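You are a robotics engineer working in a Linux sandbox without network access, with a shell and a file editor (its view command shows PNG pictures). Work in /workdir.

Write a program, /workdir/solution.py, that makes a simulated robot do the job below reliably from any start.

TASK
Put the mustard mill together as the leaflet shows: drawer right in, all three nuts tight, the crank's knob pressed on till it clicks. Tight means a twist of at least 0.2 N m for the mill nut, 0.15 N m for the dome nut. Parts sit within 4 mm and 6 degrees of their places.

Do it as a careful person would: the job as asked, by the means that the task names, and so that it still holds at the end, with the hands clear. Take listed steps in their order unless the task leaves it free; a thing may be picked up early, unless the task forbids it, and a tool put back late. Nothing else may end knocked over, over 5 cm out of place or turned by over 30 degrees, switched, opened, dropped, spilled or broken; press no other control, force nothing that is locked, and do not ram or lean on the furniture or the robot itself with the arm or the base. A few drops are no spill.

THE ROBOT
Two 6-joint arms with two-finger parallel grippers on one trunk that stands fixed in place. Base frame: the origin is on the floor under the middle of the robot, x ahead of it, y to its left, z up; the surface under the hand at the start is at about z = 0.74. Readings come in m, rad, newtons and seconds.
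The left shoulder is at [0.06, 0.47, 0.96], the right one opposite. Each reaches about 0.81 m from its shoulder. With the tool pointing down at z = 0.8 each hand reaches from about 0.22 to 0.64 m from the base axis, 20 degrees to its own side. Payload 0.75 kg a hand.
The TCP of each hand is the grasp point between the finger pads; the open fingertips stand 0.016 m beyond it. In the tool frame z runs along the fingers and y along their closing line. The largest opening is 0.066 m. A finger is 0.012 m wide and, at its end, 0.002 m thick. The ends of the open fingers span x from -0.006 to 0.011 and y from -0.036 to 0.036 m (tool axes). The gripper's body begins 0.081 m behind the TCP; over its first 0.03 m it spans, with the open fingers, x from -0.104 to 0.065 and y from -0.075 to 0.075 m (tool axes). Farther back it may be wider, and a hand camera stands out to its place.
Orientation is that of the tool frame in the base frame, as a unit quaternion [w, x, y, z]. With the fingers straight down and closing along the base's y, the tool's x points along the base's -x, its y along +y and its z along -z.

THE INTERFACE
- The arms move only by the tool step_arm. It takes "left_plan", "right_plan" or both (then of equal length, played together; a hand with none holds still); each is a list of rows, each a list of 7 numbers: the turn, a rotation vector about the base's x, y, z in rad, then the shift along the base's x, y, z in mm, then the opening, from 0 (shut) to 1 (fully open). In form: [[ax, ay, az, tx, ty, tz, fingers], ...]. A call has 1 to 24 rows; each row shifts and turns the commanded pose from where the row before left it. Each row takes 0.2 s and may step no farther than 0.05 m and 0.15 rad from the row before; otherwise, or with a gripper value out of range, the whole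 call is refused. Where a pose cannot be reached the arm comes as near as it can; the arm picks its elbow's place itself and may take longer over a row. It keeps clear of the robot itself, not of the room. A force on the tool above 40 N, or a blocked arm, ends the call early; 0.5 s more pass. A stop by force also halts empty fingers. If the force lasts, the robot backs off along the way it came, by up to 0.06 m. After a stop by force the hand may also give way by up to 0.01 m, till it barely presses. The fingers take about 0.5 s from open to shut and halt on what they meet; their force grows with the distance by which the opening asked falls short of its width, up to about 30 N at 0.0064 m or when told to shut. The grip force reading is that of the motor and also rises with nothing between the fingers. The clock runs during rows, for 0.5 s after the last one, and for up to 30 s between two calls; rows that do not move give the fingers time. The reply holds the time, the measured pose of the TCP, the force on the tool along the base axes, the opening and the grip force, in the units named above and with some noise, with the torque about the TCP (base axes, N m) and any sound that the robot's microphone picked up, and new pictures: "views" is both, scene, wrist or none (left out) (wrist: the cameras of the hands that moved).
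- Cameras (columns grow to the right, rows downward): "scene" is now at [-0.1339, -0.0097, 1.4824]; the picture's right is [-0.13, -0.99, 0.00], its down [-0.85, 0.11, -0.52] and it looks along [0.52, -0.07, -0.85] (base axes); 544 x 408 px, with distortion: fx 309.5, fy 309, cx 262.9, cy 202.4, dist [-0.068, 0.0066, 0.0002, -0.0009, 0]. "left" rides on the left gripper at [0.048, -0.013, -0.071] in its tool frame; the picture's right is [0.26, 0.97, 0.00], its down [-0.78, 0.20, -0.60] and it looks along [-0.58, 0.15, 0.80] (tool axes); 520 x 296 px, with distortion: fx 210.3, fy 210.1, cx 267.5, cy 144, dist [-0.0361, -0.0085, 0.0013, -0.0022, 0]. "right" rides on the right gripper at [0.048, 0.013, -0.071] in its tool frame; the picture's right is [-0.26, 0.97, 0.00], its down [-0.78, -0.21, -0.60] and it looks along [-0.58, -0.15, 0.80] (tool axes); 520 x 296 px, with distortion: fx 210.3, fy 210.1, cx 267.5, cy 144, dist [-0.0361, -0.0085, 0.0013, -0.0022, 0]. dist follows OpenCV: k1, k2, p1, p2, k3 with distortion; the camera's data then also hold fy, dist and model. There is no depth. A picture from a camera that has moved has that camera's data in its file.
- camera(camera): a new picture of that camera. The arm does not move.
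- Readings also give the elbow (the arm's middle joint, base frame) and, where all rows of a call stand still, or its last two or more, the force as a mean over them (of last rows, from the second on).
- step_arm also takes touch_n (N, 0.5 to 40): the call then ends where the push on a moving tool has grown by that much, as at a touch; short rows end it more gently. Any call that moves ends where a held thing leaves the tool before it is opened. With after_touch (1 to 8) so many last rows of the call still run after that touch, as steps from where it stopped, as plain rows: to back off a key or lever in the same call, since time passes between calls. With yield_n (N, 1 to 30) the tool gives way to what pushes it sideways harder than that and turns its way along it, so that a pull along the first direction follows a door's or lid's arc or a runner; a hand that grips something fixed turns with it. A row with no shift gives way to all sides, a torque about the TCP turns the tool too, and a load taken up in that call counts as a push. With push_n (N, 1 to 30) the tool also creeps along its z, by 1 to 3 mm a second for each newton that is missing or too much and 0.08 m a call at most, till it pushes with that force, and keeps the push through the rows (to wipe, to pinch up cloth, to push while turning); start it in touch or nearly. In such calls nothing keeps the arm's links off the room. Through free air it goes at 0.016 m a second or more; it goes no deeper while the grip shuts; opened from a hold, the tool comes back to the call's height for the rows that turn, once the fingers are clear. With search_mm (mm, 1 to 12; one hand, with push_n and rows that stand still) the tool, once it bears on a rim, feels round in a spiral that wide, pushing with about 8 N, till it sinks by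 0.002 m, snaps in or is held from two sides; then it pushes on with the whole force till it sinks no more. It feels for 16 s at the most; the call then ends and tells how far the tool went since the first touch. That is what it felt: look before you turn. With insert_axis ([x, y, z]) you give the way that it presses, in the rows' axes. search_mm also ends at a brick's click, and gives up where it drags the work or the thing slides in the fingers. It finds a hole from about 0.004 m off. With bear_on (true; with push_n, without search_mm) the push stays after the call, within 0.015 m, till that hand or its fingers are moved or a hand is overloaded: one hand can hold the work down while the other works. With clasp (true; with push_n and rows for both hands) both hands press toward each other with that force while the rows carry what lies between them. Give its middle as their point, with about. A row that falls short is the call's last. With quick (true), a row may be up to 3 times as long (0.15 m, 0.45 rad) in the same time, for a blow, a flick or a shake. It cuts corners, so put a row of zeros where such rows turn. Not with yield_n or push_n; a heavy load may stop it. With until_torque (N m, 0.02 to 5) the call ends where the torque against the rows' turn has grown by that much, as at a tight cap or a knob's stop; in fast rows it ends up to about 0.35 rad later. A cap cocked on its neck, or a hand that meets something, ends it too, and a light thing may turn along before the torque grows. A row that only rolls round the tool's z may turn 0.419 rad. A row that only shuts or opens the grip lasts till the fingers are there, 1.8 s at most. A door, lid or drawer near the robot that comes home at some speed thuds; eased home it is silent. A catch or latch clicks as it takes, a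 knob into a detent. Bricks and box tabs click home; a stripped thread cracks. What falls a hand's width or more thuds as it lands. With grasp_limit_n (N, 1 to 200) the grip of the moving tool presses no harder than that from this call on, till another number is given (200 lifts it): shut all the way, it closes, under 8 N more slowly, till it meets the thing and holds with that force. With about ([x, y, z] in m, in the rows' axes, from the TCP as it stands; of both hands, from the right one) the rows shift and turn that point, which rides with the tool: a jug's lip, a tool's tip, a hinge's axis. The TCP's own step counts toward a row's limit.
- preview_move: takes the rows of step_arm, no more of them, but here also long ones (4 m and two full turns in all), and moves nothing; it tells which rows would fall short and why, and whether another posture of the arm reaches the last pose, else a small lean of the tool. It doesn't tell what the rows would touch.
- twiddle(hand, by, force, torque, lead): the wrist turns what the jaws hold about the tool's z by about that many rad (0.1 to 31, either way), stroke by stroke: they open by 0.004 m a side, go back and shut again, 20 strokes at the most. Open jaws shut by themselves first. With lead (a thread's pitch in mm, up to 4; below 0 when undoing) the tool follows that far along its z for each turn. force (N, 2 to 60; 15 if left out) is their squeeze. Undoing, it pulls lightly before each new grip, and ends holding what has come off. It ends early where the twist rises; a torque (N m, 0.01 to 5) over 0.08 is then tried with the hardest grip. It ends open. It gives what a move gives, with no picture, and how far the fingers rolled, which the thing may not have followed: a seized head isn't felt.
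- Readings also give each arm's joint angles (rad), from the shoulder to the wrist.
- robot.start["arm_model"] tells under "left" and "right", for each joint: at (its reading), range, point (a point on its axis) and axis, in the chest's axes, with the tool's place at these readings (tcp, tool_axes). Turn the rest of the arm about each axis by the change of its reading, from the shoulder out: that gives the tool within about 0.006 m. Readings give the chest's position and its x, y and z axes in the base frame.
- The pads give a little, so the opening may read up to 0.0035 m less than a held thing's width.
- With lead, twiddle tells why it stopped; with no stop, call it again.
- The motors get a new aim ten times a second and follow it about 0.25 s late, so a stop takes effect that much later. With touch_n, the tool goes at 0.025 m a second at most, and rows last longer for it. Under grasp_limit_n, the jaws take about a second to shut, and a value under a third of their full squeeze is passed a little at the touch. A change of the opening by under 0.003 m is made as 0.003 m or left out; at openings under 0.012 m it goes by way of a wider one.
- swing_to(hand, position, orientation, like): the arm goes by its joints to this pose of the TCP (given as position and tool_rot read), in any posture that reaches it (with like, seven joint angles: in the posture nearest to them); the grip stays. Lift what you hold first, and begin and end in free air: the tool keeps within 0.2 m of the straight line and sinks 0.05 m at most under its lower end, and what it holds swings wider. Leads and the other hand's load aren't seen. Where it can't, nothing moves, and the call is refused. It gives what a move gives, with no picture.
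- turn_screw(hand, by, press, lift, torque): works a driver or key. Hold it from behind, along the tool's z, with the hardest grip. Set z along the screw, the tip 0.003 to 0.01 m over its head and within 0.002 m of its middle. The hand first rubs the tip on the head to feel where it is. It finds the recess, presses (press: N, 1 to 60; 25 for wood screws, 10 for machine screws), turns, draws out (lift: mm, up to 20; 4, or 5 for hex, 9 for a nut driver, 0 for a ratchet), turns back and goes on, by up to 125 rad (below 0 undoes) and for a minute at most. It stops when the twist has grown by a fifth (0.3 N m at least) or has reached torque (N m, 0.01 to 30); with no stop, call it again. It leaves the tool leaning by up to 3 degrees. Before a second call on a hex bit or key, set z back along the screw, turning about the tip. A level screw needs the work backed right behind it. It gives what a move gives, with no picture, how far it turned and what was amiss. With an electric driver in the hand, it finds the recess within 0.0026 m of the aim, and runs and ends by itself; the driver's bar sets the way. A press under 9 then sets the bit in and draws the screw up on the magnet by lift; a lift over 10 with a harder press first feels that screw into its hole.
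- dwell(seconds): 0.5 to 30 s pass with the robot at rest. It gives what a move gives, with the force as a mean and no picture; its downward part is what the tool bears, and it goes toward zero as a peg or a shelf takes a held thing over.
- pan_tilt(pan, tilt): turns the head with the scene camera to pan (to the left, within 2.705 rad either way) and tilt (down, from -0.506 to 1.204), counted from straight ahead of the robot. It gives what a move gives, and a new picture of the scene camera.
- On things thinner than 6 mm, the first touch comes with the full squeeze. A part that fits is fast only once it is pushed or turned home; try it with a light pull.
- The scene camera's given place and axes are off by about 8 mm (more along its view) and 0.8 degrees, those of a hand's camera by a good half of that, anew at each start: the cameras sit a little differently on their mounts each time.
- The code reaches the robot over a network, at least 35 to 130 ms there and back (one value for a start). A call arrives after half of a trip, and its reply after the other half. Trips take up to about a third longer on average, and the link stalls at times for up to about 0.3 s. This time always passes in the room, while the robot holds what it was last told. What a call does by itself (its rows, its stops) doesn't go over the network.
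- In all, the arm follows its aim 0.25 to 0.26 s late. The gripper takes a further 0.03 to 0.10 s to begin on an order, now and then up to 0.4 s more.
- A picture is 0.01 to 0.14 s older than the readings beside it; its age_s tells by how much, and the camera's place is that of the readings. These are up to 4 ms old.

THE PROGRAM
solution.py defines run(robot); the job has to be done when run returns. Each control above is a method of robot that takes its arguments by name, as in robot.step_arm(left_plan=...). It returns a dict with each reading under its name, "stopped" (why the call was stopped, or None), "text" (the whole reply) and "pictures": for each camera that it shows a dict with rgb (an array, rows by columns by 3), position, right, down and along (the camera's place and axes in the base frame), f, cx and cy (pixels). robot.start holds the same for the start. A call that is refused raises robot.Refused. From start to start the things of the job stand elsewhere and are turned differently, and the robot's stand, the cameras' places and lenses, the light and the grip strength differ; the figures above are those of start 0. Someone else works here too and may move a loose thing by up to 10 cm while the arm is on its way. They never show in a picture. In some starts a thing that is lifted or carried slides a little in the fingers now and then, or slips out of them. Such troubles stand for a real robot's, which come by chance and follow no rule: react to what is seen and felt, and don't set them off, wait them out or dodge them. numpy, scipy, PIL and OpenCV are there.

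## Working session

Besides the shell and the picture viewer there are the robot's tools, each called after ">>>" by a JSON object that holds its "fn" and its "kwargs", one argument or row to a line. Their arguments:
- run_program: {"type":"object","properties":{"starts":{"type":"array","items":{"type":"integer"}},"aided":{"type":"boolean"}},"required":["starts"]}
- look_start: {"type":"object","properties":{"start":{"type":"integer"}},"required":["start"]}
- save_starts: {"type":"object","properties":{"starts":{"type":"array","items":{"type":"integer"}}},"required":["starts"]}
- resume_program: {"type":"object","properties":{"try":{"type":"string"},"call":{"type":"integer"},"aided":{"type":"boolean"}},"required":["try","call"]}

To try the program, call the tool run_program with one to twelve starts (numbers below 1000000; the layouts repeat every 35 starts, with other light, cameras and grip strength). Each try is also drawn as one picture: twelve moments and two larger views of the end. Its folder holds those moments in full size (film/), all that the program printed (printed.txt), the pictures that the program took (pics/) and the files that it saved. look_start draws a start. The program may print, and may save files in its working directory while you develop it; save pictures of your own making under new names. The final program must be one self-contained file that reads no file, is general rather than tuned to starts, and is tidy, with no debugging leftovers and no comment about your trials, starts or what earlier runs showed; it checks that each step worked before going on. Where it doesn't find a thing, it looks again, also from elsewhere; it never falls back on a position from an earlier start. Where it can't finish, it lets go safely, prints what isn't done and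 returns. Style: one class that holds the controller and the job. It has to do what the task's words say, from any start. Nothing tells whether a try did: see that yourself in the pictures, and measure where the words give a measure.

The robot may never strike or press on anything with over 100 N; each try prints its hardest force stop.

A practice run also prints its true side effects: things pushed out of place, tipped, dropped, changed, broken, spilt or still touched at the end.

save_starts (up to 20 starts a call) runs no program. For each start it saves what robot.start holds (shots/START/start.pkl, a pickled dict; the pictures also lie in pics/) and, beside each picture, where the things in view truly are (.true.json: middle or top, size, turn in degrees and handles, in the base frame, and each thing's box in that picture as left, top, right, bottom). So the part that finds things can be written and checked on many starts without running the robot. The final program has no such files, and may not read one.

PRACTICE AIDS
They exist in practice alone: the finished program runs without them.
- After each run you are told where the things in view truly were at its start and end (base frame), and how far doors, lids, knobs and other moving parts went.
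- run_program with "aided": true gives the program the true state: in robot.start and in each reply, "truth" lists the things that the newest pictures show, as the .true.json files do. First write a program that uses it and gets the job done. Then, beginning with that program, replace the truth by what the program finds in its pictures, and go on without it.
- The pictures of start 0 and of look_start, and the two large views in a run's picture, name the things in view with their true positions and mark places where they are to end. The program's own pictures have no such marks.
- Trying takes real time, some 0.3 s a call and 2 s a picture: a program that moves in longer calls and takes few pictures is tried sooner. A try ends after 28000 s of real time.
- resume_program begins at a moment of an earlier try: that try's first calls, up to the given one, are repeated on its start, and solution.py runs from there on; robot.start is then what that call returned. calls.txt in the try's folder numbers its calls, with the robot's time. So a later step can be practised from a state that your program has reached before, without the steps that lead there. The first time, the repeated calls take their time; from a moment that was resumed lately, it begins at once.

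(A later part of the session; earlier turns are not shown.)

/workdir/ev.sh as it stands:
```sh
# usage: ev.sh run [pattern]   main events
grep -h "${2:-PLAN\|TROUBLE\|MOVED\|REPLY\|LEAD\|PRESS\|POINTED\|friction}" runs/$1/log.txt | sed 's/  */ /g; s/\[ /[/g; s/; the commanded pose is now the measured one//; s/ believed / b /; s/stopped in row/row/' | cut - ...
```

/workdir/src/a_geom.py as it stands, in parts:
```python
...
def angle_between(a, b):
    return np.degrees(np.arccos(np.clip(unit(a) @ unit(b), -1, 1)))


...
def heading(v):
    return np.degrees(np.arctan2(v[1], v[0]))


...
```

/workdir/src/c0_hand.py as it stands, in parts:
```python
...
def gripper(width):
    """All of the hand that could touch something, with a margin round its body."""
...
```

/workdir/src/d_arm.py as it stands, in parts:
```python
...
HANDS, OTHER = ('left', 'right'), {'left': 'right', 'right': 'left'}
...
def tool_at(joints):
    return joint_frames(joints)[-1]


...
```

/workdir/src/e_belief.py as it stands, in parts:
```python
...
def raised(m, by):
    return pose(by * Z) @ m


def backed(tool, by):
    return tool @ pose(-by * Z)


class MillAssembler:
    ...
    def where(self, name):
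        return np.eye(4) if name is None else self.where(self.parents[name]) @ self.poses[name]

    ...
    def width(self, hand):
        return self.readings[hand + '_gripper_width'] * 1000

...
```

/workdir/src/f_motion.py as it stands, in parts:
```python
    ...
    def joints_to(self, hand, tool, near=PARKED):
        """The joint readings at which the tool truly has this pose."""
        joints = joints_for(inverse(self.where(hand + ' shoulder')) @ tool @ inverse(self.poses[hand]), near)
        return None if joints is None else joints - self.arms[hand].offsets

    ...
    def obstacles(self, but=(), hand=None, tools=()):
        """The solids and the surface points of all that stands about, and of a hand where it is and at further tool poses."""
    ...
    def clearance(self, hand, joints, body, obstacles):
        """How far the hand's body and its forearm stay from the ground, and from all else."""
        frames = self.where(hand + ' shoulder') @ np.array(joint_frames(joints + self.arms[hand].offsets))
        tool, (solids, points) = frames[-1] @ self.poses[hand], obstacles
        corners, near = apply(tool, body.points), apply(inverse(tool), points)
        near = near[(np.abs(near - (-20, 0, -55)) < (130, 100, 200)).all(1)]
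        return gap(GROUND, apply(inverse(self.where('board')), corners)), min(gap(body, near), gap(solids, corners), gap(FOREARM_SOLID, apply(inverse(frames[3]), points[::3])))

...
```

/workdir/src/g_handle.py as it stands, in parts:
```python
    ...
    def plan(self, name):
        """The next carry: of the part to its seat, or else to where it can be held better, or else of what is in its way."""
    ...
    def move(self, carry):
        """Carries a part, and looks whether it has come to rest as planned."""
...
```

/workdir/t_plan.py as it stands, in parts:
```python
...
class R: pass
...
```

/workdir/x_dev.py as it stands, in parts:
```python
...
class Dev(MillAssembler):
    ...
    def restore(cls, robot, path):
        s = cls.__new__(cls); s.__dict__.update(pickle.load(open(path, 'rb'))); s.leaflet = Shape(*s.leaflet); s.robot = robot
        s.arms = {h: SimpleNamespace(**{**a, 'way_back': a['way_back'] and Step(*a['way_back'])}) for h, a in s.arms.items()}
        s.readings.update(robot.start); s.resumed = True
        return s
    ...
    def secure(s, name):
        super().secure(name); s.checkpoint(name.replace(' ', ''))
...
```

View /workdir/runs/037_start8/film.png

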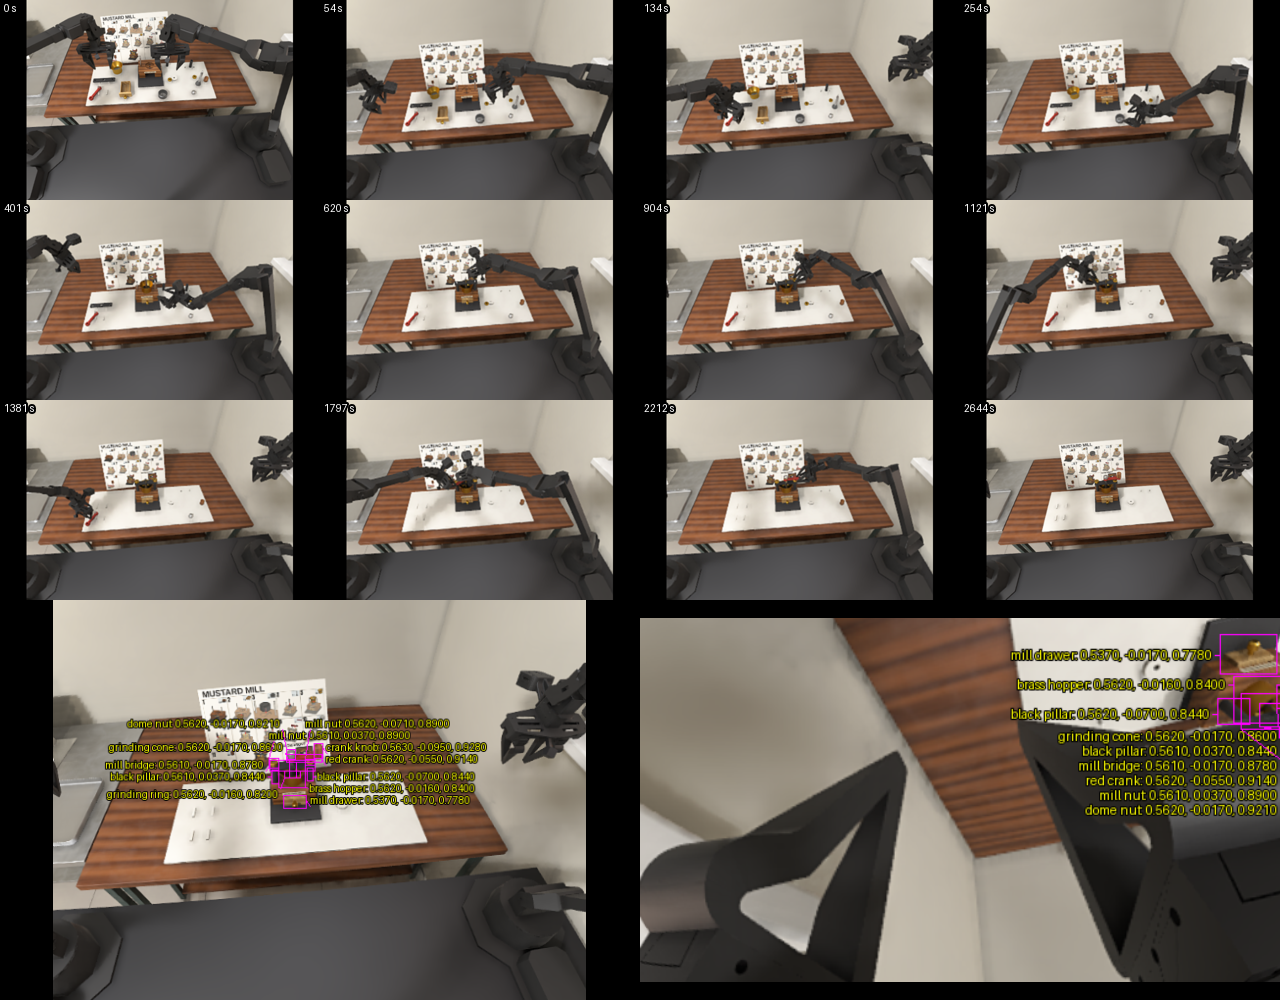

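```bash
cd /workdir && head -24 runs/037_start20/log.txt | cut -c1-220; grep -c "" runs/037_start20/log.txt; grep "FINDS" runs/037_start20/log.txt | head -14 | cut -c1-200; ls runs/037_start20/pics | head -5; ls runs/037_start20/film
```

```text
[6 12s] JUMP mill 0.46
[9 20s] look l left 0.91/151 3.1mm 0.5d; mill 0.78/330 4.6mm 3.1d; board! 0.37/35 0.8mm 0.3d
[11 23s] look l left 0.93/151 0.1mm 0.1d; mill 0.69/372 2.7mm 0.4d; board! 0.40/30 0.7mm 0.2d
[15 36s] look r right 0.92/150 7.6mm 0.3d; mill 0.75/390 3.6mm 3.2d; board! 0.43/40 1.8mm 0.5d
[17 39s] look r right 0.91/150 0.2mm 0.2d; mill 0.71/379 4.1mm 0.3d; board 0.49/41 1.1mm 0.3d
[17 39s] MILL [ 408.2 -163.9  748.9] [ 410. -167.  748.]
[17 39s] CHECKPOINT mill call 17 shots 4 cpu 4
[19 46s] look l left 0.82/151 0.1mm 0.1d; mill 0.71/282 1.5mm 0.2d; board! 0.39/49 0.6mm 0.3d
[21 49s] look r right 0.87/150 0.0mm 0.1d; mill 0.70/297 2.1mm 0.4d; board 0.50/36 1.4mm 0.2d
[23 52s] look l left 0.88/151 0.1mm 0.1d; mill 0.69/200 0.7mm 0.2d; board 0.50/50 2.1mm 0.2d
[26 61s] look r right 0.91/150 0.0mm 0.2d; mill 0.69/372 1.8mm 0.4d; board! 0.20/44 0.4mm 0.2d
[28 64s] look r right 0.94/150 0.1mm 0.1d; mill 0.74/331 1.2mm 0.2d; board! 0.38/51 1.4mm 0.4d
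[30 69s] look r right 0.92/150 0.1mm 0.1d; mill 0.74/217 3.0mm 0.4d; board 0.54/53 2.7mm 0.3d
[32 73s] look r right 0.94/150 0.1mm 0.0d; mill 0.78/318 0.6mm 0.4d; board! 0.24/38 0.4mm 0.3d
[34 77s] look r right 0.90/150 0.1mm 0.0d; mill 0.76/393 0.7mm 0.2d; board 0.58/26 0.6mm 0.3d
[37 84s] look r right 0.94/150 0.2mm 0.1d; mill 0.68/204 1.6mm 0.2d; board 0.53/48 1.1mm 0.2d
[39 88s] look r right 0.91/150 0.2mm 0.1d; mill 0.66/280 0.7mm 0.3d; board! 0.27/43 0.1mm 0.4d
[41 93s] look r right 0.87/150 0.1mm 0.1d; mill 0.72/228 1.0mm 0.1d; board 0.73/42 1.7mm 0.3d
[45 105s] look l left 0.95/151 0.1mm 0.0d; mill 0.69/207 0.7mm 0.2d; board 0.49/60 2.1mm 0.2d
[47 109s] look l left 0.92/151 0.1mm 0.0d; mill 0.75/214 2.2mm 0.1d; board! 0.28/26 0.3mm 0.1d
[49 113s] look r right 0.89/150 0.1mm 0.1d; mill 0.68/236 1.2mm 0.2d; board! 0.10/11 0.0mm 0.0d
[51 118s] look r right 0.93/150 0.1mm 0.1d; mill 0.75/259 1.0mm 0.2d; board 0.66/37 1.6mm 0.3d
[53 122s] look l left 0.92/151 0.1mm 0.2d; mill 0.70/190 2.7mm 0.3d; board 0.49/53 0.5mm 0.1d
[53 122s] FINDS drawer 1.04 [-171  144   17] t0 y-177 | 0.83 [-202  143   18] t0 y3 | 0.42 [-184  144   18] t0 y-45 ||  true [-139.  144.   18.] yaw 93.0 tilt 0 
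120
[53 122s] FINDS drawer 1.04 [-171  144   17] t0 y-177 | 0.83 [-202  143   18] t0 y3 | 0.42 [-184  144   18] t0 y-45 ||  true [-139.  144.   18.] yaw 93.0 tilt 0 
[53 122s] FINDS hopper 0.93 [ -3 181  24] t0 y0 ||  true [ 27. 181.  25.] yaw 166.0 tilt 0 
[53 122s] FINDS crank 0.87 [-149  347   14] t6 y-109 | 0.64 [-152  346   19] t20 y77 | 0.43 [-141  390    9] t16 y-97 ||  true [-118.  347.   17.] yaw -109.0 tilt 6 
[53 122s] FINDS bridge 1.07 [-80 289   6] t2 y-0 | 0.46 [-248  -40   -3] t0 y0 | 0.46 [-248   -4   -3] t0 y0 ||  true [-50. 290.  12.] yaw -90.0 tilt 0 
[53 122s] FINDS ring 0.92 [-221   21   12] t0 y-0 | 0.46 [-252  -12    5] t0 y0 | 0.45 [-256  316    5] t0 y0 ||  true [-189.   21.   13.] yaw 176.0 tilt 0 
[53 122s] FINDS knob 1.10 [-173 -329   13] t90 y-115 | 0.64 [68 41 13] t90 y-89 | 0.63 [64 32 13] t90 y90 ||  true [-141. -327.   13.] yaw -26.0 tilt 90 
[53 122s] FINDS mill nut 1 1.04 [ -57 -313    6] t0 y-1 | 0.95 [ -50 -228    6] t0 y-0 ||  true [ -27. -313.    7.] yaw -140.0 tilt 0 
[53 122s] FINDS mill nut 2 0.95 [ -50 -228    6] t0 y-0 ||  true [ -19. -228.    7.] yaw -111.0 tilt 0 
[53 122s] FINDS cone 0.94 [-221 -106   61] t0 y-1 | 0.68 [-236 -148    4] t97 y-105 | 0.64 [-244  320   54] t0 y0 ||  true [-189. -105.   61.] yaw 109.0 tilt 0 
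[53 122s] FINDS pillar 1 1.00 [  40 -263   29] t1 y-1 | 0.98 [  17 -181   28] t1 y0 | 0.84 [120 -80   9] t90 y-88 ||  true [  70. -262.   29.] yaw 65.0 tilt 0 
[53 122s] FINDS pillar 2 0.98 [  17 -181   28] t1 y0 | 0.84 [120 -80   9] t90 y-88 | 0.58 [-262  309   21] t1 y-0 ||  true [  47. -181.   29.] yaw 69.0 tilt 0 
[53 122s] FINDS dome nut 0.58 [-243 -328    1] t0 y0 | 0.56 [-240  352    1] t0 y0 | 0.55 [-240   88    1] t0 y0 ||  true [-103. -234.    9.] yaw 99.0 tilt 0 
[53 122s] FINDS crank 0.87 [-149  347   14] t6 y-109 | 0.64 [-152  346   19] t20 y77 | 0.43 [-141  390    9] t16 y-97 ||  true [-118.  347.   17.] yaw -109.0 tilt 6 
[53 122s] FINDS dome nut 0.58 [-243 -328    1] t0 y0 | 0.56 [-240  352    1] t0 y0 | 0.55 [-240   88    1] t0 y0 ||  true [-103. -234.    9.] yaw 99.0 tilt 0 
000_left.json
000_left.png
000_right.json
000_right.png
000_scene.json
00_0s.png
01_20s.png
02_36s.png
03_61s.png
04_77s.png
05_101s.png
06_118s.png
07_175s.png
08_197s.png
09_239s.png
10_272s.png
11_315s.png
```

View /workdir/runs/037_start20/film.png

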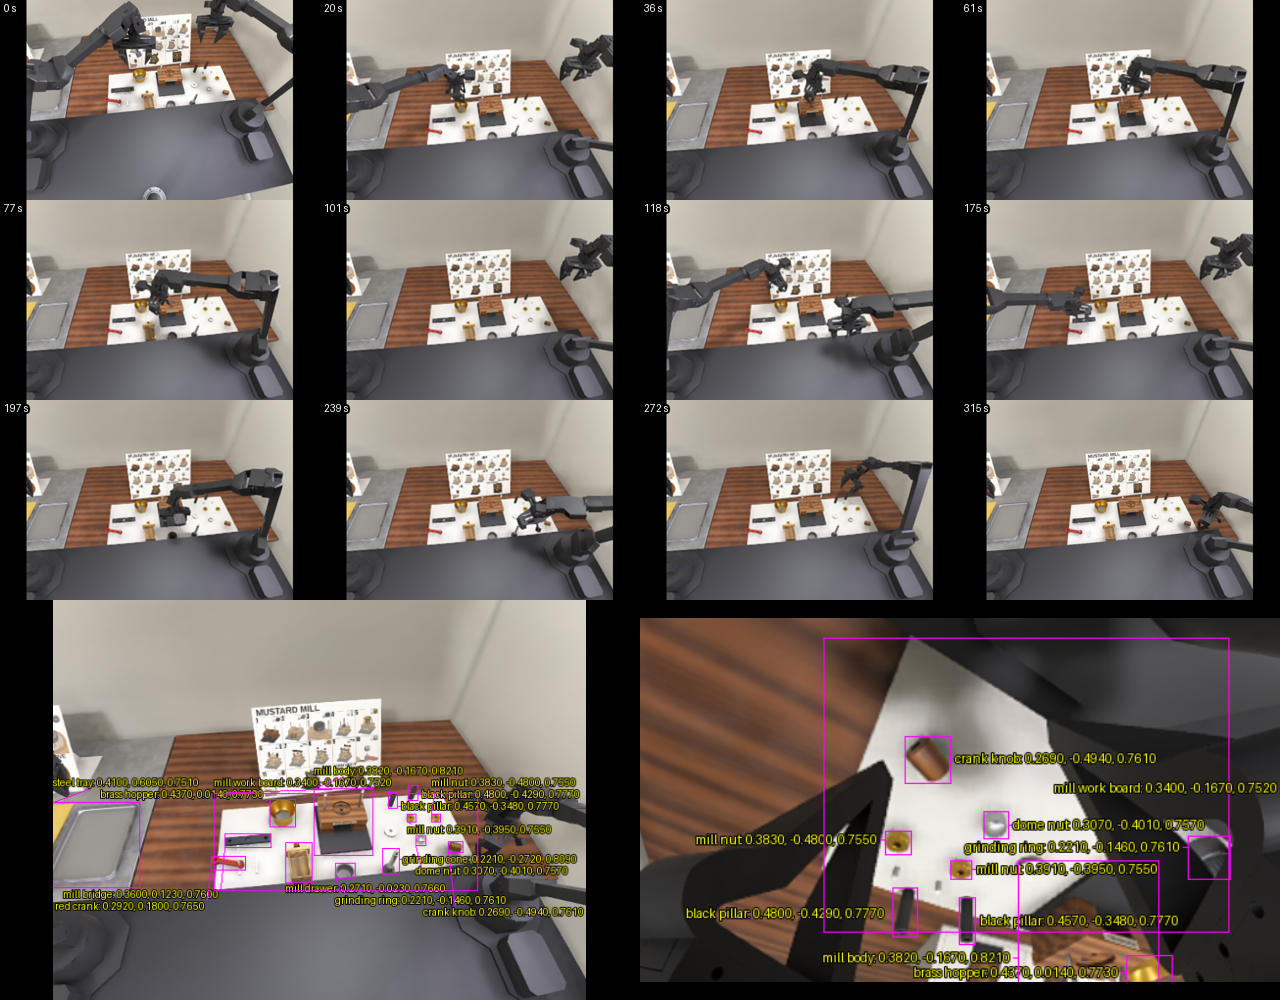

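```bash
cd /workdir && sh ev.sh 037_start30 "PLAN\|TROUBLE\|MOVED\|REPLY\|FINDS pillar\|INSPECT pillar" 230 | tail -42 | head -34
```

```text
[221 406s] PLAN hopper left mill [0. 0. 66.7] cost 1.7 pick az -8 lean 38 place az -53 lean 39
[257 463s] MOVED hopper: true [1. -1. 92.] yaw -137.0 tilt 0 | b [3.1 -0.6 91.9] tilt 0.6 yaw -0 [0. 2.5]
[257 463s] PLAN pillar 1 right mill [0. -54.3 67.1] cost 3.8 pick az 44 lean 45 place az 90 lean 45
[285 508s] MOVED pillar 1: true [0. -53. 96.] yaw -72.0 tilt 0 | b [0.6 -53. 96. ] tilt 0.7 yaw 89 [0.1 1.4]
[285 508s] PLAN pillar 2 right board [-195.7 149.7 -0. ] cost 15.6 pick az 8 lean 41 place az 75 lean 90
[299 538s] TROUBLE the right arm has no clear way ['put_on:1861', 'move:2009', 'move:1508', 'place:1473', 'travel:1268', 'route:1258']
[328 598s] FINDS pillar 2 0.91 [110 -160 18] t56 y2 | 0.71 [115 -157 1] t90 y-177 | 0.58 [29 -70 9] t90 y180 || true [111. -159. 17.] yaw -16.0 tilt 50 
[328 598s] INSPECT pillar 2
[333 613s] FINDS pillar 2 0.88 [108 -161 19] t54 y2 | 0.81 [108 -160 19] t60 y5 || true [111. -159. 17.] yaw -16.0 tilt 50 
[333 613s] FINDS pillar 2 0.87 [108 -161 19] t54 y2 || true [111. -159. 17.] yaw -16.0 tilt 50 
[333 613s] PLAN pillar 2 right board [-195.1 149.5 -0. ] cost 17.1 pick az 22 lean 38 place az 75 lean 90
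[347 638s] TROUBLE the right arm has no clear way ['put_on:1861', 'move:2009', 'move:1508', 'place:1473', 'travel:1268', 'route:1258']
[379 703s] FINDS pillar 2 0.93 [111 -160 16] t55 y3 | 0.74 [118 -155 1] t90 y-168 | 0.68 [31 -70 9] t90 y-180 || true [112. -159. 16.] yaw -16.0 tilt 54 
[379 703s] INSPECT pillar 2
[385 718s] FINDS pillar 2 0.88 [113 -159 15] t54 y2 | 0.84 [109 -162 18] t57 y4 | 0.76 [108 -162 19] t65 y8 || true [112. -159. 16.] yaw -16.0 tilt 54 
[385 718s] FINDS pillar 2 0.88 [111 -160 16] t56 y3 || true [112. -159. 16.] yaw -16.0 tilt 54 
[385 718s] PLAN pillar 2 right board [-194.9 149.6 -0. ] cost 18.4 pick az 27 lean 36 place az 75 lean 90
[395 739s] TROUBLE the right arm has no clear way ['put_on:1861', 'move:2009', 'move:1508', 'place:1473', 'travel:1268', 'route:1258']
[425 804s] FINDS pillar 2 0.94 [111 -159 14] t57 y3 | 0.74 [116 -158 1] t90 y-177 | 0.65 [31 -69 8] t90 y-180 || true [111. -159. 14.] yaw -25.0 tilt 59 
[425 804s] INSPECT pillar 2
[430 817s] FINDS pillar 2 0.91 [110 -159 14] t58 y2 || true [111. -159. 14.] yaw -25.0 tilt 59 
[430 817s] FINDS pillar 2 0.91 [110 -159 14] t58 y2 || true [111. -159. 14.] yaw -25.0 tilt 59 
[430 817s] PLAN pillar 2 right board [-195. 149.4 -0. ] cost 19.7 pick az 6 lean 33 place az 75 lean 90
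[444 839s] TROUBLE the right arm has no clear way ['put_on:1861', 'move:2009', 'move:1508', 'place:1473', 'travel:1268', 'route:1258']
[480 914s] FINDS pillar 2 1.05 [111 -157 14] t121 y-178 | 0.70 [31 -70 8] t90 y-180 | 0.67 [13 -70 9] t90 y-0 || true [111. -157. 14.] yaw -25.0 tilt 59 
[480 914s] INSPECT pillar 2
[486 932s] FINDS pillar 2 1.03 [111 -158 14] t123 y-179 || true [111. -157. 14.] yaw -25.0 tilt 59 
[486 932s] FINDS pillar 2 1.03 [111 -158 14] t123 y-179 || true [111. -157. 14.] yaw -25.0 tilt 59 
[486 932s] PLAN pillar 2 right board [-195. 149.4 -0. ] cost 20.7 pick az 30 lean 37 place az 75 lean 90
[499 958s] TROUBLE the right arm has no clear way ['put_on:1861', 'move:2009', 'move:1508', 'place:1473', 'travel:1268', 'route:1258']
[530 1022s] FINDS pillar 2 1.01 [111 -159 14] t63 y1 | 0.96 [110 -160 14] t55 y2 | 0.76 [113 -162 8] t90 y174 || true [111. -159. 14.] yaw -26.0 tilt 60 
[530 1022s] INSPECT pillar 2
[536 1037s] FINDS pillar 2 0.88 [110 -160 14] t58 y0 || true [111. -159. 14.] yaw -26.0 tilt 60 
[536 1037s] FINDS pillar 2 0.87 [110 -160 14] t58 y0 || true [111. -159. 14.] yaw -26.0 tilt 60 
```

View /workdir/runs/037_start30/film.png

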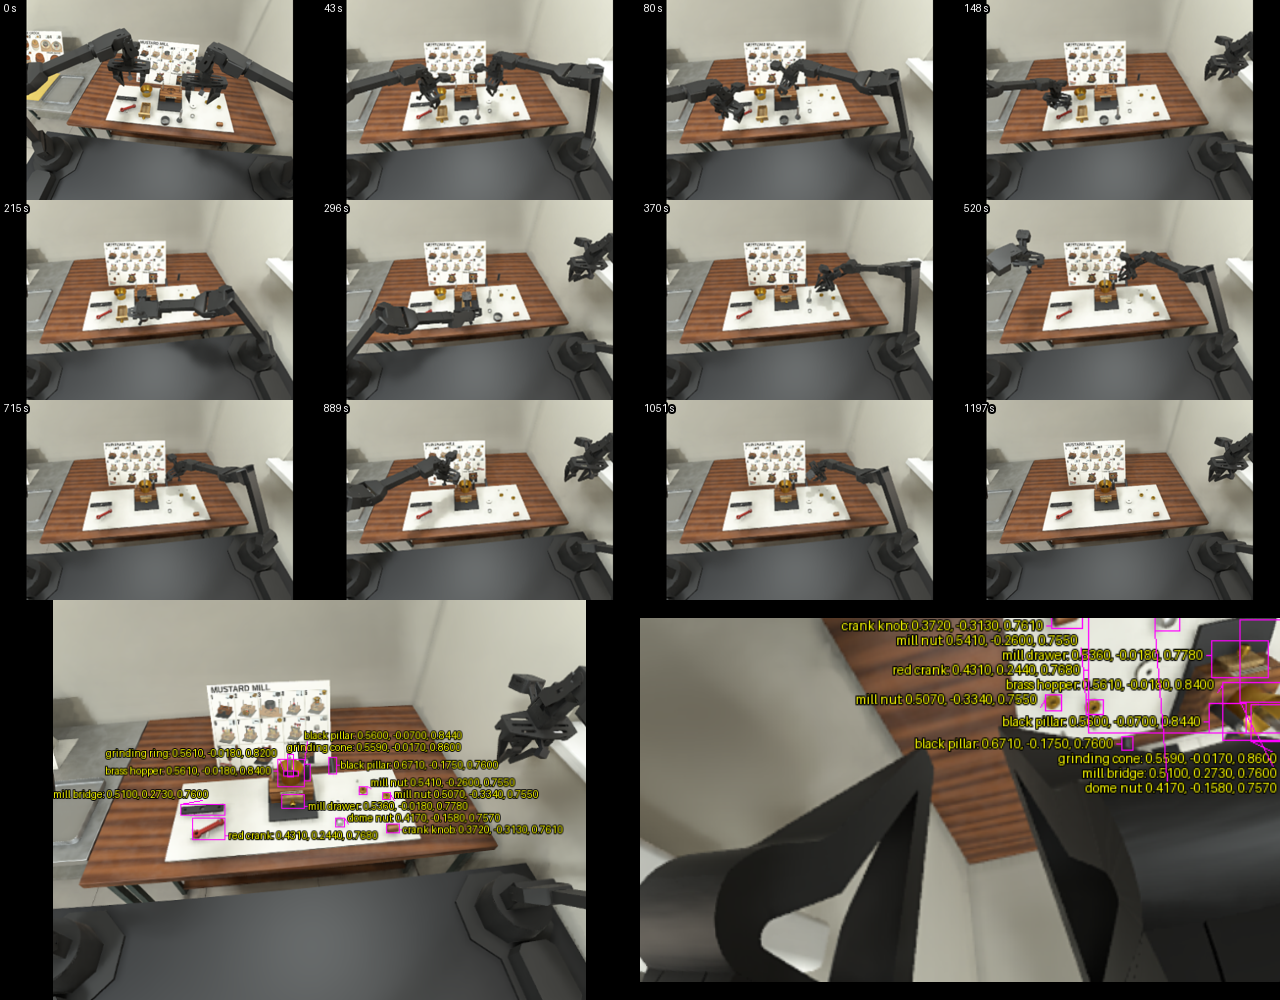

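```bash
cd /workdir && cat > t_ck.py <<'E'
import sys; _a=sys.argv; sys.argv=['t_dry.py']; exec(open('/workdir/t_dry.py').read()); sys.argv=_a
def load(path):
    r=R(); r.start={}; s=Dev.restore(r,path); s.ev=[]; return s
E
cat > t_r.py <<'E'
exec(open('/workdir/t_ck.py').read())
class D2(Dev):
    def route(s,hand,goal):
        try: return super().route(hand,goal)
        except RuntimeError:
            arm=s.arms[hand]; ob=s.obstacles(hand=OTHER[hand]); body=gripper(round(max(arm.opening,s.width(hand))))
            T=s.where(hand+' shoulder')@tool_at(goal)
            print(arm.load,arm.joints,goal,T[:3,3],heading(T[:3,2]),angle_between(T[:3,2],-Z),T[:3,0])
            print([np.round(s.clearance(hand,q,body,ob)) for q in (arm.joints,goal)])
            for up in range(0,120,24): print(up,s.joints_to(hand,raised(T,up)),np.round(s.clearance(hand,s.joints_to(hand,raised(T,up)),body,ob)),np.round(s.clearance(hand,s.joints_to(hand,backed(T,up)),body,ob)))
            T=s.where(hand)
            for up in range(0,120,24): print(up,s.joints_to(hand,raised(T,up)),np.round(s.clearance(hand,s.joints_to(hand,raised(T,up)),body,ob)),np.round(s.clearance(hand,s.joints_to(hand,backed(T,up)),body,ob)))
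            raise SystemExit
Dev=D2
s=load('runs/037_start30/ck_moved285.pkl'); s.secure('pillar 1'); c=s.plan('pillar 2'); print(c.cost,c.number,c.seat[:3,3]); s.move(c); print('ok')
E
OMP_NUM_THREADS=1 python3 t_r.py; sed -n '/^\[285/,/^\[300/p' runs/037_start30/log.txt | cut -c1-200
```

```text
15.615108881535837 14 [-195.7  149.7   -0. ]
pillar 2 [ 0.6  0.9  1.  -0.6  0.5 -2.3] [ 1.   1.1  1.4 -0.4 -1.  -3. ] [-221.8  146.3   68.5] 80.35014060122104 92.83758624327761 [-0.1 -0.   1. ]
[array([53., 17.]), array([ 6., 25.])]
0 [ 1.1  1.1  1.4 -0.5 -1.1 -2.9] [ 2. 36.] [ 2. 36.]
24 [ 1.1  1.   1.5 -0.5 -1.  -2.9] [-15.  52.] [ 3. 40.]
48 [ 1.1  1.   1.5 -0.5 -1.  -2.9] [ 4. 59.] [ 4. 44.]
72 [ 1.1  0.9  1.5 -0.5 -1.  -2.9] [28. 63.] [ 5. 46.]
96 [ 1.1  0.8  1.5 -0.5 -0.9 -2.9] [48. 63.] [ 7. 41.]
0 [ 0.6  0.9  1.  -0.6  0.5 -2.3] [55.  5.] [55.  5.]
24 [ 0.6  0.9  1.  -0.6  0.5 -2.3] [79.  9.] [72.  5.]
48 [ 0.6  0.9  1.  -0.6  0.5 -2.4] [103.  24.] [89. 10.]
72 [ 0.6  0.8  1.  -0.5  0.6 -2.4] [127.  41.] [105.  32.]
96 [ 0.6  0.8  0.9 -0.5  0.7 -2.5] [151.  50.] [122.  51.]
[285 508s] look r right 0.92/144 0.1mm 0.1d; mill 0.69/273 0.9mm 0.3d; pillar 1 0.75/78 1.5mm 1.1d
[285 508s] MOVED pillar 1: true [  0. -53.  96.] yaw -72.0 tilt 0 | believed [  0.6 -53.   96. ] tilt 0.7 yaw 89 [0.1 1.4]
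[285 508s] CHECKPOINT moved285 call 285 shots 89 cpu 71
[285 508s] CHECKPOINT pillar1 call 285 shots 89 cpu 71
[285 508s] PLAN pillar 2 right board [-195.7  149.7   -0. ] cost 15.6 pick az 8 lean 41 place az 75 lean 90
[290 530s] look r right 0.88/145 0.1mm 0.0d; pillar 2 0.75/92 2.9mm 1.5d
[293 533s] look r right 0.91/145 0.1mm 0.0d; board! 0.62/8 1.2mm 0.1d; pillar 2 0.71/110 0.8mm 1.5d
[297 537s] width 16.8
[298 538s]    at [  84.8 -161.8   22.4] miss [-2.8 -2.2 -6.6] tilt 50.6 yaw 7.3 F [ 5.7  4.1 -7.3]
[299 538s] look r pillar 2 0.77/94 1.2mm 1.0d
[299 538s] TROUBLE the right arm has no clear way ['put_on:1861', 'move:2009', 'move:1508', 'place:1473', 'travel:1268', 'route:1258']
[300 541s] width 16.8
```

```bash
cd /workdir && cat src/b_fit.py | head -75; sed -n 1,60p src/a_geom.py; ls runs/037_start20/pics | grep scene; cat runs/037_start20/pics/001_scene.json 2>/dev/null | head -c 600
```

```text
# ---------------------------------------------------------------- fitting shapes to pictures

WHITE, TABLE, WALNUT, BEECH, IRON, BLACK, GREY, BRASS, RED, STEEL, FINGER = range(11)
COLOURS = np.array([(195, 193, 186), (112, 68, 46), (135, 84, 48), (160, 122, 75), (50, 50, 51), (36, 36, 38),
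                    (68, 68, 68), (148, 108, 22), (135, 38, 34), (130, 130, 130), (26, 25, 23)], float)
TONES = np.log(COLOURS + 40)

# view: the shape's pose in the camera's frame; doubt: its covariance; match: the share of edges that were found
Fit = namedtuple('Fit', 'view doubt match count')
Samples = namedtuple('Samples', 'points pixels normals weights contrast')


def visible_edges(picture, shape, around):
    """The edges of a shape that nothing hides, with the change of colour to expect across each."""
    points, tangents, weights = edges_seen_from(shape, np.zeros(3))
    pixels = project(picture.lens, points)
    keep = in_frame(picture, pixels, 4) & (points[:, 2] > 15)
    points, tangents, weights, pixels = points[keep], tangents[keep], weights[keep], pixels[keep]
    step = project(picture.lens, points + 0.05 * tangents) - pixels
    length = np.linalg.norm(step, axis=1) * SPACING / 0.05
    normals = unit(step[:, ::-1] * (1, -1))
    world = join(shape, *around)
    rays = rays_of(picture.lens, np.concatenate([pixels - 0.7 * normals, pixels + 0.7 * normals]))
    depth, colour = (a.reshape(2, -1) for a in cast(world, np.zeros(3), rays))
    keep = (depth.max(0) > points[:, 2] * 0.988 - 0.5) & (colour != FINGER).all(0)
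    keep &= (depth.min(0) < points[:, 2] * 1.04 + 4)
    plain = (colour[0] == colour[1]) | (colour < 0).any(0) | (colour == STEEL).any(0)
    contrast = np.where(plain[:, None], 0.0, TONES[colour[1]] - TONES[colour[0]])
    weights = weights * np.clip(length / 3, 0.05, 1.3)
    return Samples(points[keep], pixels[keep], normals[keep], weights[keep], contrast[keep])


def edge_strength(change, contrast):
    """How well changes of tone per pixel (samples x ... x 3) answer the contrast expected, from 0 to 1."""
    shape = (len(contrast),) + (1,) * (change.ndim - 2)
    size = np.linalg.norm(contrast, axis=1).reshape(shape)
    along = (change * unit(contrast).reshape(shape + (3,))).sum(-1)
    full = np.sqrt((change * change).sum(-1))
    strength = np.where(size > 0.45, np.maximum(along, 0.2 * full), full)
    return strength, strength / (strength + 0.05 + 0.05 * size)


def edge_candidates(picture, samples, reach):
    """For each sample the offsets along its normal of the four strongest edges, and their worth."""
    offsets = np.arange(-reach - 1, reach + 1.01, 0.5)
    tangents = samples.normals[:, ::-1] * (1, -1)
    grid = samples.pixels[:, None] + offsets[:, None] * samples.normals[:, None]
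    tones = sum(sample(picture.tone, grid + k * tangents[:, None]) for k in (-1.2, 0, 1.2)) / 3
    strength, worth = edge_strength(tones[:, 2:] - tones[:, :-2], samples.contrast)
    before, middle, after = strength[:, :-2], strength[:, 1:-1], strength[:, 2:]
    worth = np.where((middle > before) & (middle >= after) & (middle > 0.02), worth[:, 1:-1], 0)
    places = offsets[2:-2] + 0.25 * (before - after) / np.minimum(before - 2 * middle + after, -1e-6)
    best = np.argsort(-worth, 1)[:, :4]
    return np.take_along_axis(places, best, 1), np.take_along_axis(worth, best, 1)


def pixel_motion(lens, points):
    """How the points' pixels move with a small motion of the shape: points x 2 x 6."""
    moves = [np.cross(axis, points) for axis in np.eye(3)] + [np.tile(axis, (len(points), 1)) for axis in np.eye(3)]
    pixels = project(lens, points)
    return np.stack([(project(lens, points + 1e-4 * m) - pixels) / 1e-4 for m in moves], -1)


def likely_motions(picture, samples, doubt, count):
    """Tries a lattice of motions within the doubt, and gives those that put most edges on edges."""
    pick = np.searchsorted(np.cumsum(samples.weights), np.linspace(0, samples.weights.sum(), 92)[1:-1])
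    points, normals = samples.points[pick], samples.normals[pick]
    variances, axes = np.linalg.eigh(doubt)
    root = axes * np.sqrt(np.maximum(variances, 0))
    slopes = (pixel_motion(picture.lens, points) * normals[:, :, None]).sum(1) @ root
    variances, axes = np.linalg.eigh(slopes.T @ slopes / len(pick))
    spreads, step = np.sqrt(np.maximum(variances, 1e-9)), 1.2
    while np.prod(2 * (3 * spreads // step) + 1) > 7000:
"""Puts the mustard mill together.

Lengths are in mm, angles in degrees unless a name says otherwise, poses are 4x4 matrices.
The hand cameras are located by fitting edge models of the mill and its parts to their pictures,
so that each part is steered onto its seat by what the camera sees, not by the joint readings.
"""
import contextlib
import functools
import itertools
from collections import Counter, namedtuple
from types import SimpleNamespace

import cv2
import numpy as np
from scipy import ndimage
from scipy.optimize import least_squares
from scipy.spatial import ConvexHull, cKDTree
from scipy.spatial.transform import Rotation

# ---------------------------------------------------------------- poses

X, Y, Z = np.eye(3)


def unit(v):
    v = np.asarray(v, float)
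    return v / np.maximum(np.linalg.norm(v, axis=-1, keepdims=True), 1e-12)


def turn(axis, degrees):
    return cv2.Rodrigues(unit(axis) * np.radians(degrees))[0]


def turn_of(vector):
    return cv2.Rodrigues(np.array(vector, float))[0]


def vector_of(rotation):
    """Rotation vector in rad."""
    return Rotation.from_matrix(rotation).as_rotvec()


def turn_between(a, b):
    """The shortest rotation that takes direction a to direction b."""
    a, b = unit(a), unit(b)
    cross = np.cross(a, b)
    if np.linalg.norm(cross) < 1e-9:
        return np.eye(3) if a @ b > 0 else turn(np.cross(a, X if abs(a[0]) < 0.9 else Y), 180)
    return turn_of(unit(cross) * np.arctan2(np.linalg.norm(cross), a @ b))


def angle_between(a, b):
    return np.degrees(np.arccos(np.clip(unit(a) @ unit(b), -1, 1)))


def pose(place=(0, 0, 0), rotation=None):
    m = np.eye(4)
    m[:3, 3] = place
    if rotation is not None:
        m[:3, :3] = rotation
000_scene.json
000_scene.png
007_scene.json
007_scene.png
```

```bash
cd /workdir && grep -n "def sample" -A10 src/a_geom.py; grep -n "def picture_of" -A14 src/a_geom.py; grep -n "def lattice" -A5 src/a_geom.py; grep -n "def rays_of" -A10 src/a_geom.py; grep -n "^def lathe" -A22 src/a_geom.py; cat runs/037_start20/pics/007_scene.json | head -c 700; ls runs/03[3-7]*/pics/00[1-9]_scene.png | wc -l; for k in 0 2 6 16 21 26 30 32 7 1 8; do grep -h "MILL\|JUMP mill" runs/037_start$k/log.txt | cut -c1-80| tr '\n' ' '; echo; done
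```

```text
334:def sample(image, pixels):
335-    flat = pixels.reshape(-1, 2).astype(np.float32)
336-    grid = np.resize(flat, (-(-len(flat) // 512), 512, 2))
337-    values = cv2.remap(image, grid, None, cv2.INTER_LINEAR, borderMode=cv2.BORDER_REPLICATE)
338-    return values.reshape((-1,) + image.shape[2:])[:len(flat)].reshape(pixels.shape[:-1] + image.shape[2:])
339-
340-
341-def in_frame(picture, pixels, margin=2):
342-    rows, columns = picture.rgb.shape[:2]
343-    return ((pixels >= margin) & (pixels <= (columns - 1 - margin, rows - 1 - margin))).all(-1)
306:def picture_of(data):
307-    rgb = np.asarray(data['rgb'], np.float32)
308-    lens = (data['f'], data.get('fy', data['f']), data['cx'], data['cy'], *np.asarray(data.get('dist', np.zeros(4)))[:4])
309-    axes = Rotation.from_matrix(np.array([data['right'], data['down'], data['along']]).T).as_matrix()
310-    tone = cv2.GaussianBlur(np.log(rgb + 40.0), (0, 0), 0.6)
311-    return Picture(rgb, tone, lens, pose(np.asarray(data['position']) * 1000, axes))
312-
313-
314-def project(lens, points):
315-    """Pixels of points given in the camera's frame; far outside the picture for those out of view."""
316-    fx, fy, cx, cy, k1, k2, p1, p2 = lens
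317-    z = np.maximum(points[..., 2], 1e-3)
318-    x, y = points[..., 0] / z, points[..., 1] / z
319-    rr = np.minimum(x * x + y * y, 2.9)
320-    bend = 1 + k1 * rr + k2 * rr * rr
123:def lattice(*spans):
124-    return np.stack(np.meshgrid(*spans), -1).reshape(-1, len(spans)).astype(float)
125-
126-
127-def wrap(degrees, period=360.0):
128-    return (degrees + period / 2) % period - period / 2
325:def rays_of(lens, pixels):
326-    """Rays of unit depth, in the camera's frame."""
327-    pixels = np.asarray(pixels, float)
328-    rays = np.concatenate([(pixels - lens[2:4]) / lens[:2], np.ones(pixels.shape[:-1] + (1,))], -1)
329-    for _ in range(12):
330-        rays[..., :2] += (pixels - project(lens, rays)) / lens[:2]
331-    return rays
332-
333-
334-def sample(image, pixels):
335-    flat = pixels.reshape(-1, 2).astype(np.float32)
205:def lathe(profile, colour, at=(0, 0), weight=1.0):
206-    """A turned solid about z. The profile's points are (radius, z, weight of the edge there; 0 for a smooth bend)."""
207-    frame = pose((*at, 0))
208-    cuts = np.array([(*a[:2], *b[:2]) for a, b in zip(profile, profile[1:])], float)
209-    flanks = [(frame, *cut, weight) for cut in cuts if cut[3] - cut[1] > 1.2 and min(cut[0], cut[2]) > 0]
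210-    circles = []
211-    for i, (r, z, sharp) in enumerate(profile):
212-        if r > 0 and sharp:
213-            circles.append(circle(r, z, at, sharp))
214-        elif r > 0 and 0 < i < len(cuts):
215-            rim = circle(r, z, at, weight)
216-            out = np.cross(rim.tangents, Z)
217-            faces = [(z1 - z0) * out + (r0 - r1) * Z for r0, z0, r1, z1 in cuts[i - 1:i + 1]]
218-            circles.append(rim._replace(faces=np.stack(faces, 1)))
219-    return join(NOTHING._replace(flanks=flanks, lathes=[(frame, cuts, colour)]), *circles)
220-
221-
222-def edges_seen_from(shape, eye):
223-    """The edge samples of a shape, with the outlines that its turned surfaces have for this eye."""
224-    shown = (shape.faces * (shape.points - eye)[:, None]).sum(2).prod(1) <= 0
225-    points, tangents, weights = [shape.points[shown]], [shape.tangents[shown]], [shape.weights[shown]]
226-    for frame, r0, z0, r1, z1, weight in shape.flanks:
227-        ex, ey, ez = (eye - frame[:3, 3]) @ frame[:3, :3]
{"position": [-0.1223, -0.0085, 1.4961], "right": [-0.0998, -0.995, 0.0], "down": [-0.7466, 0.0749, -0.661], "along": [0.6577, -0.066, -0.7504], "f": 297.1, "cx": 262.9, "cy": 202.4, "fy": 296.7, "dist": [-0.068, 0.0066, 0.0002, -0.0009, 0], "model": "radial", "age_s": 0.042}24
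[15 38s] MILL [508.8 -63.  750.1] [510. -67. 748.] 
[16 39s] MILL [ 507.  -118.8  751. ] [ 510. -117.  748.] [415 770s] JUMP mill nut 1 0.59 [672 1165s] JUMP mill nut 2 0.71 
[16 40s] MILL [ 451.1 -117.2  749.6] [ 460. -117.  748.] [976 1713s] JUMP mill 0.65 
[16 38s] MILL [ 509.6 -172.6  747. ] [ 510. -167.  748.] [439 801s] JUMP mill nut 2 0.75 
[15 36s] MILL [559.4 -16.1 749.4] [560. -17. 748.] [1049 1731s] JUMP mill 0.62 [1052 1733s] JUMP mill 0.51 
[15 40s] MILL [563.8 -69.5 747.4] [560. -67. 748.] [415 784s] JUMP mill nut 2 0.7 
[15 37s] MILL [561.4 -18.2 750.3] [560. -17. 748.] 
[15 38s] MILL [457.6 -18.8 749.2] [460. -17. 748.] [367 696s] JUMP mill nut 1 0.61 
[15 40s] MILL [505.  -13.8 749.1] [510. -17. 748.] [409 775s] JUMP mill nut 1 0.7 
[15 36s] MILL [554.2 -15.8 748.4] [560. -17. 748.] 
[15 36s] MILL [552.2 -16.2 748.9] [560. -17. 748.] 
```

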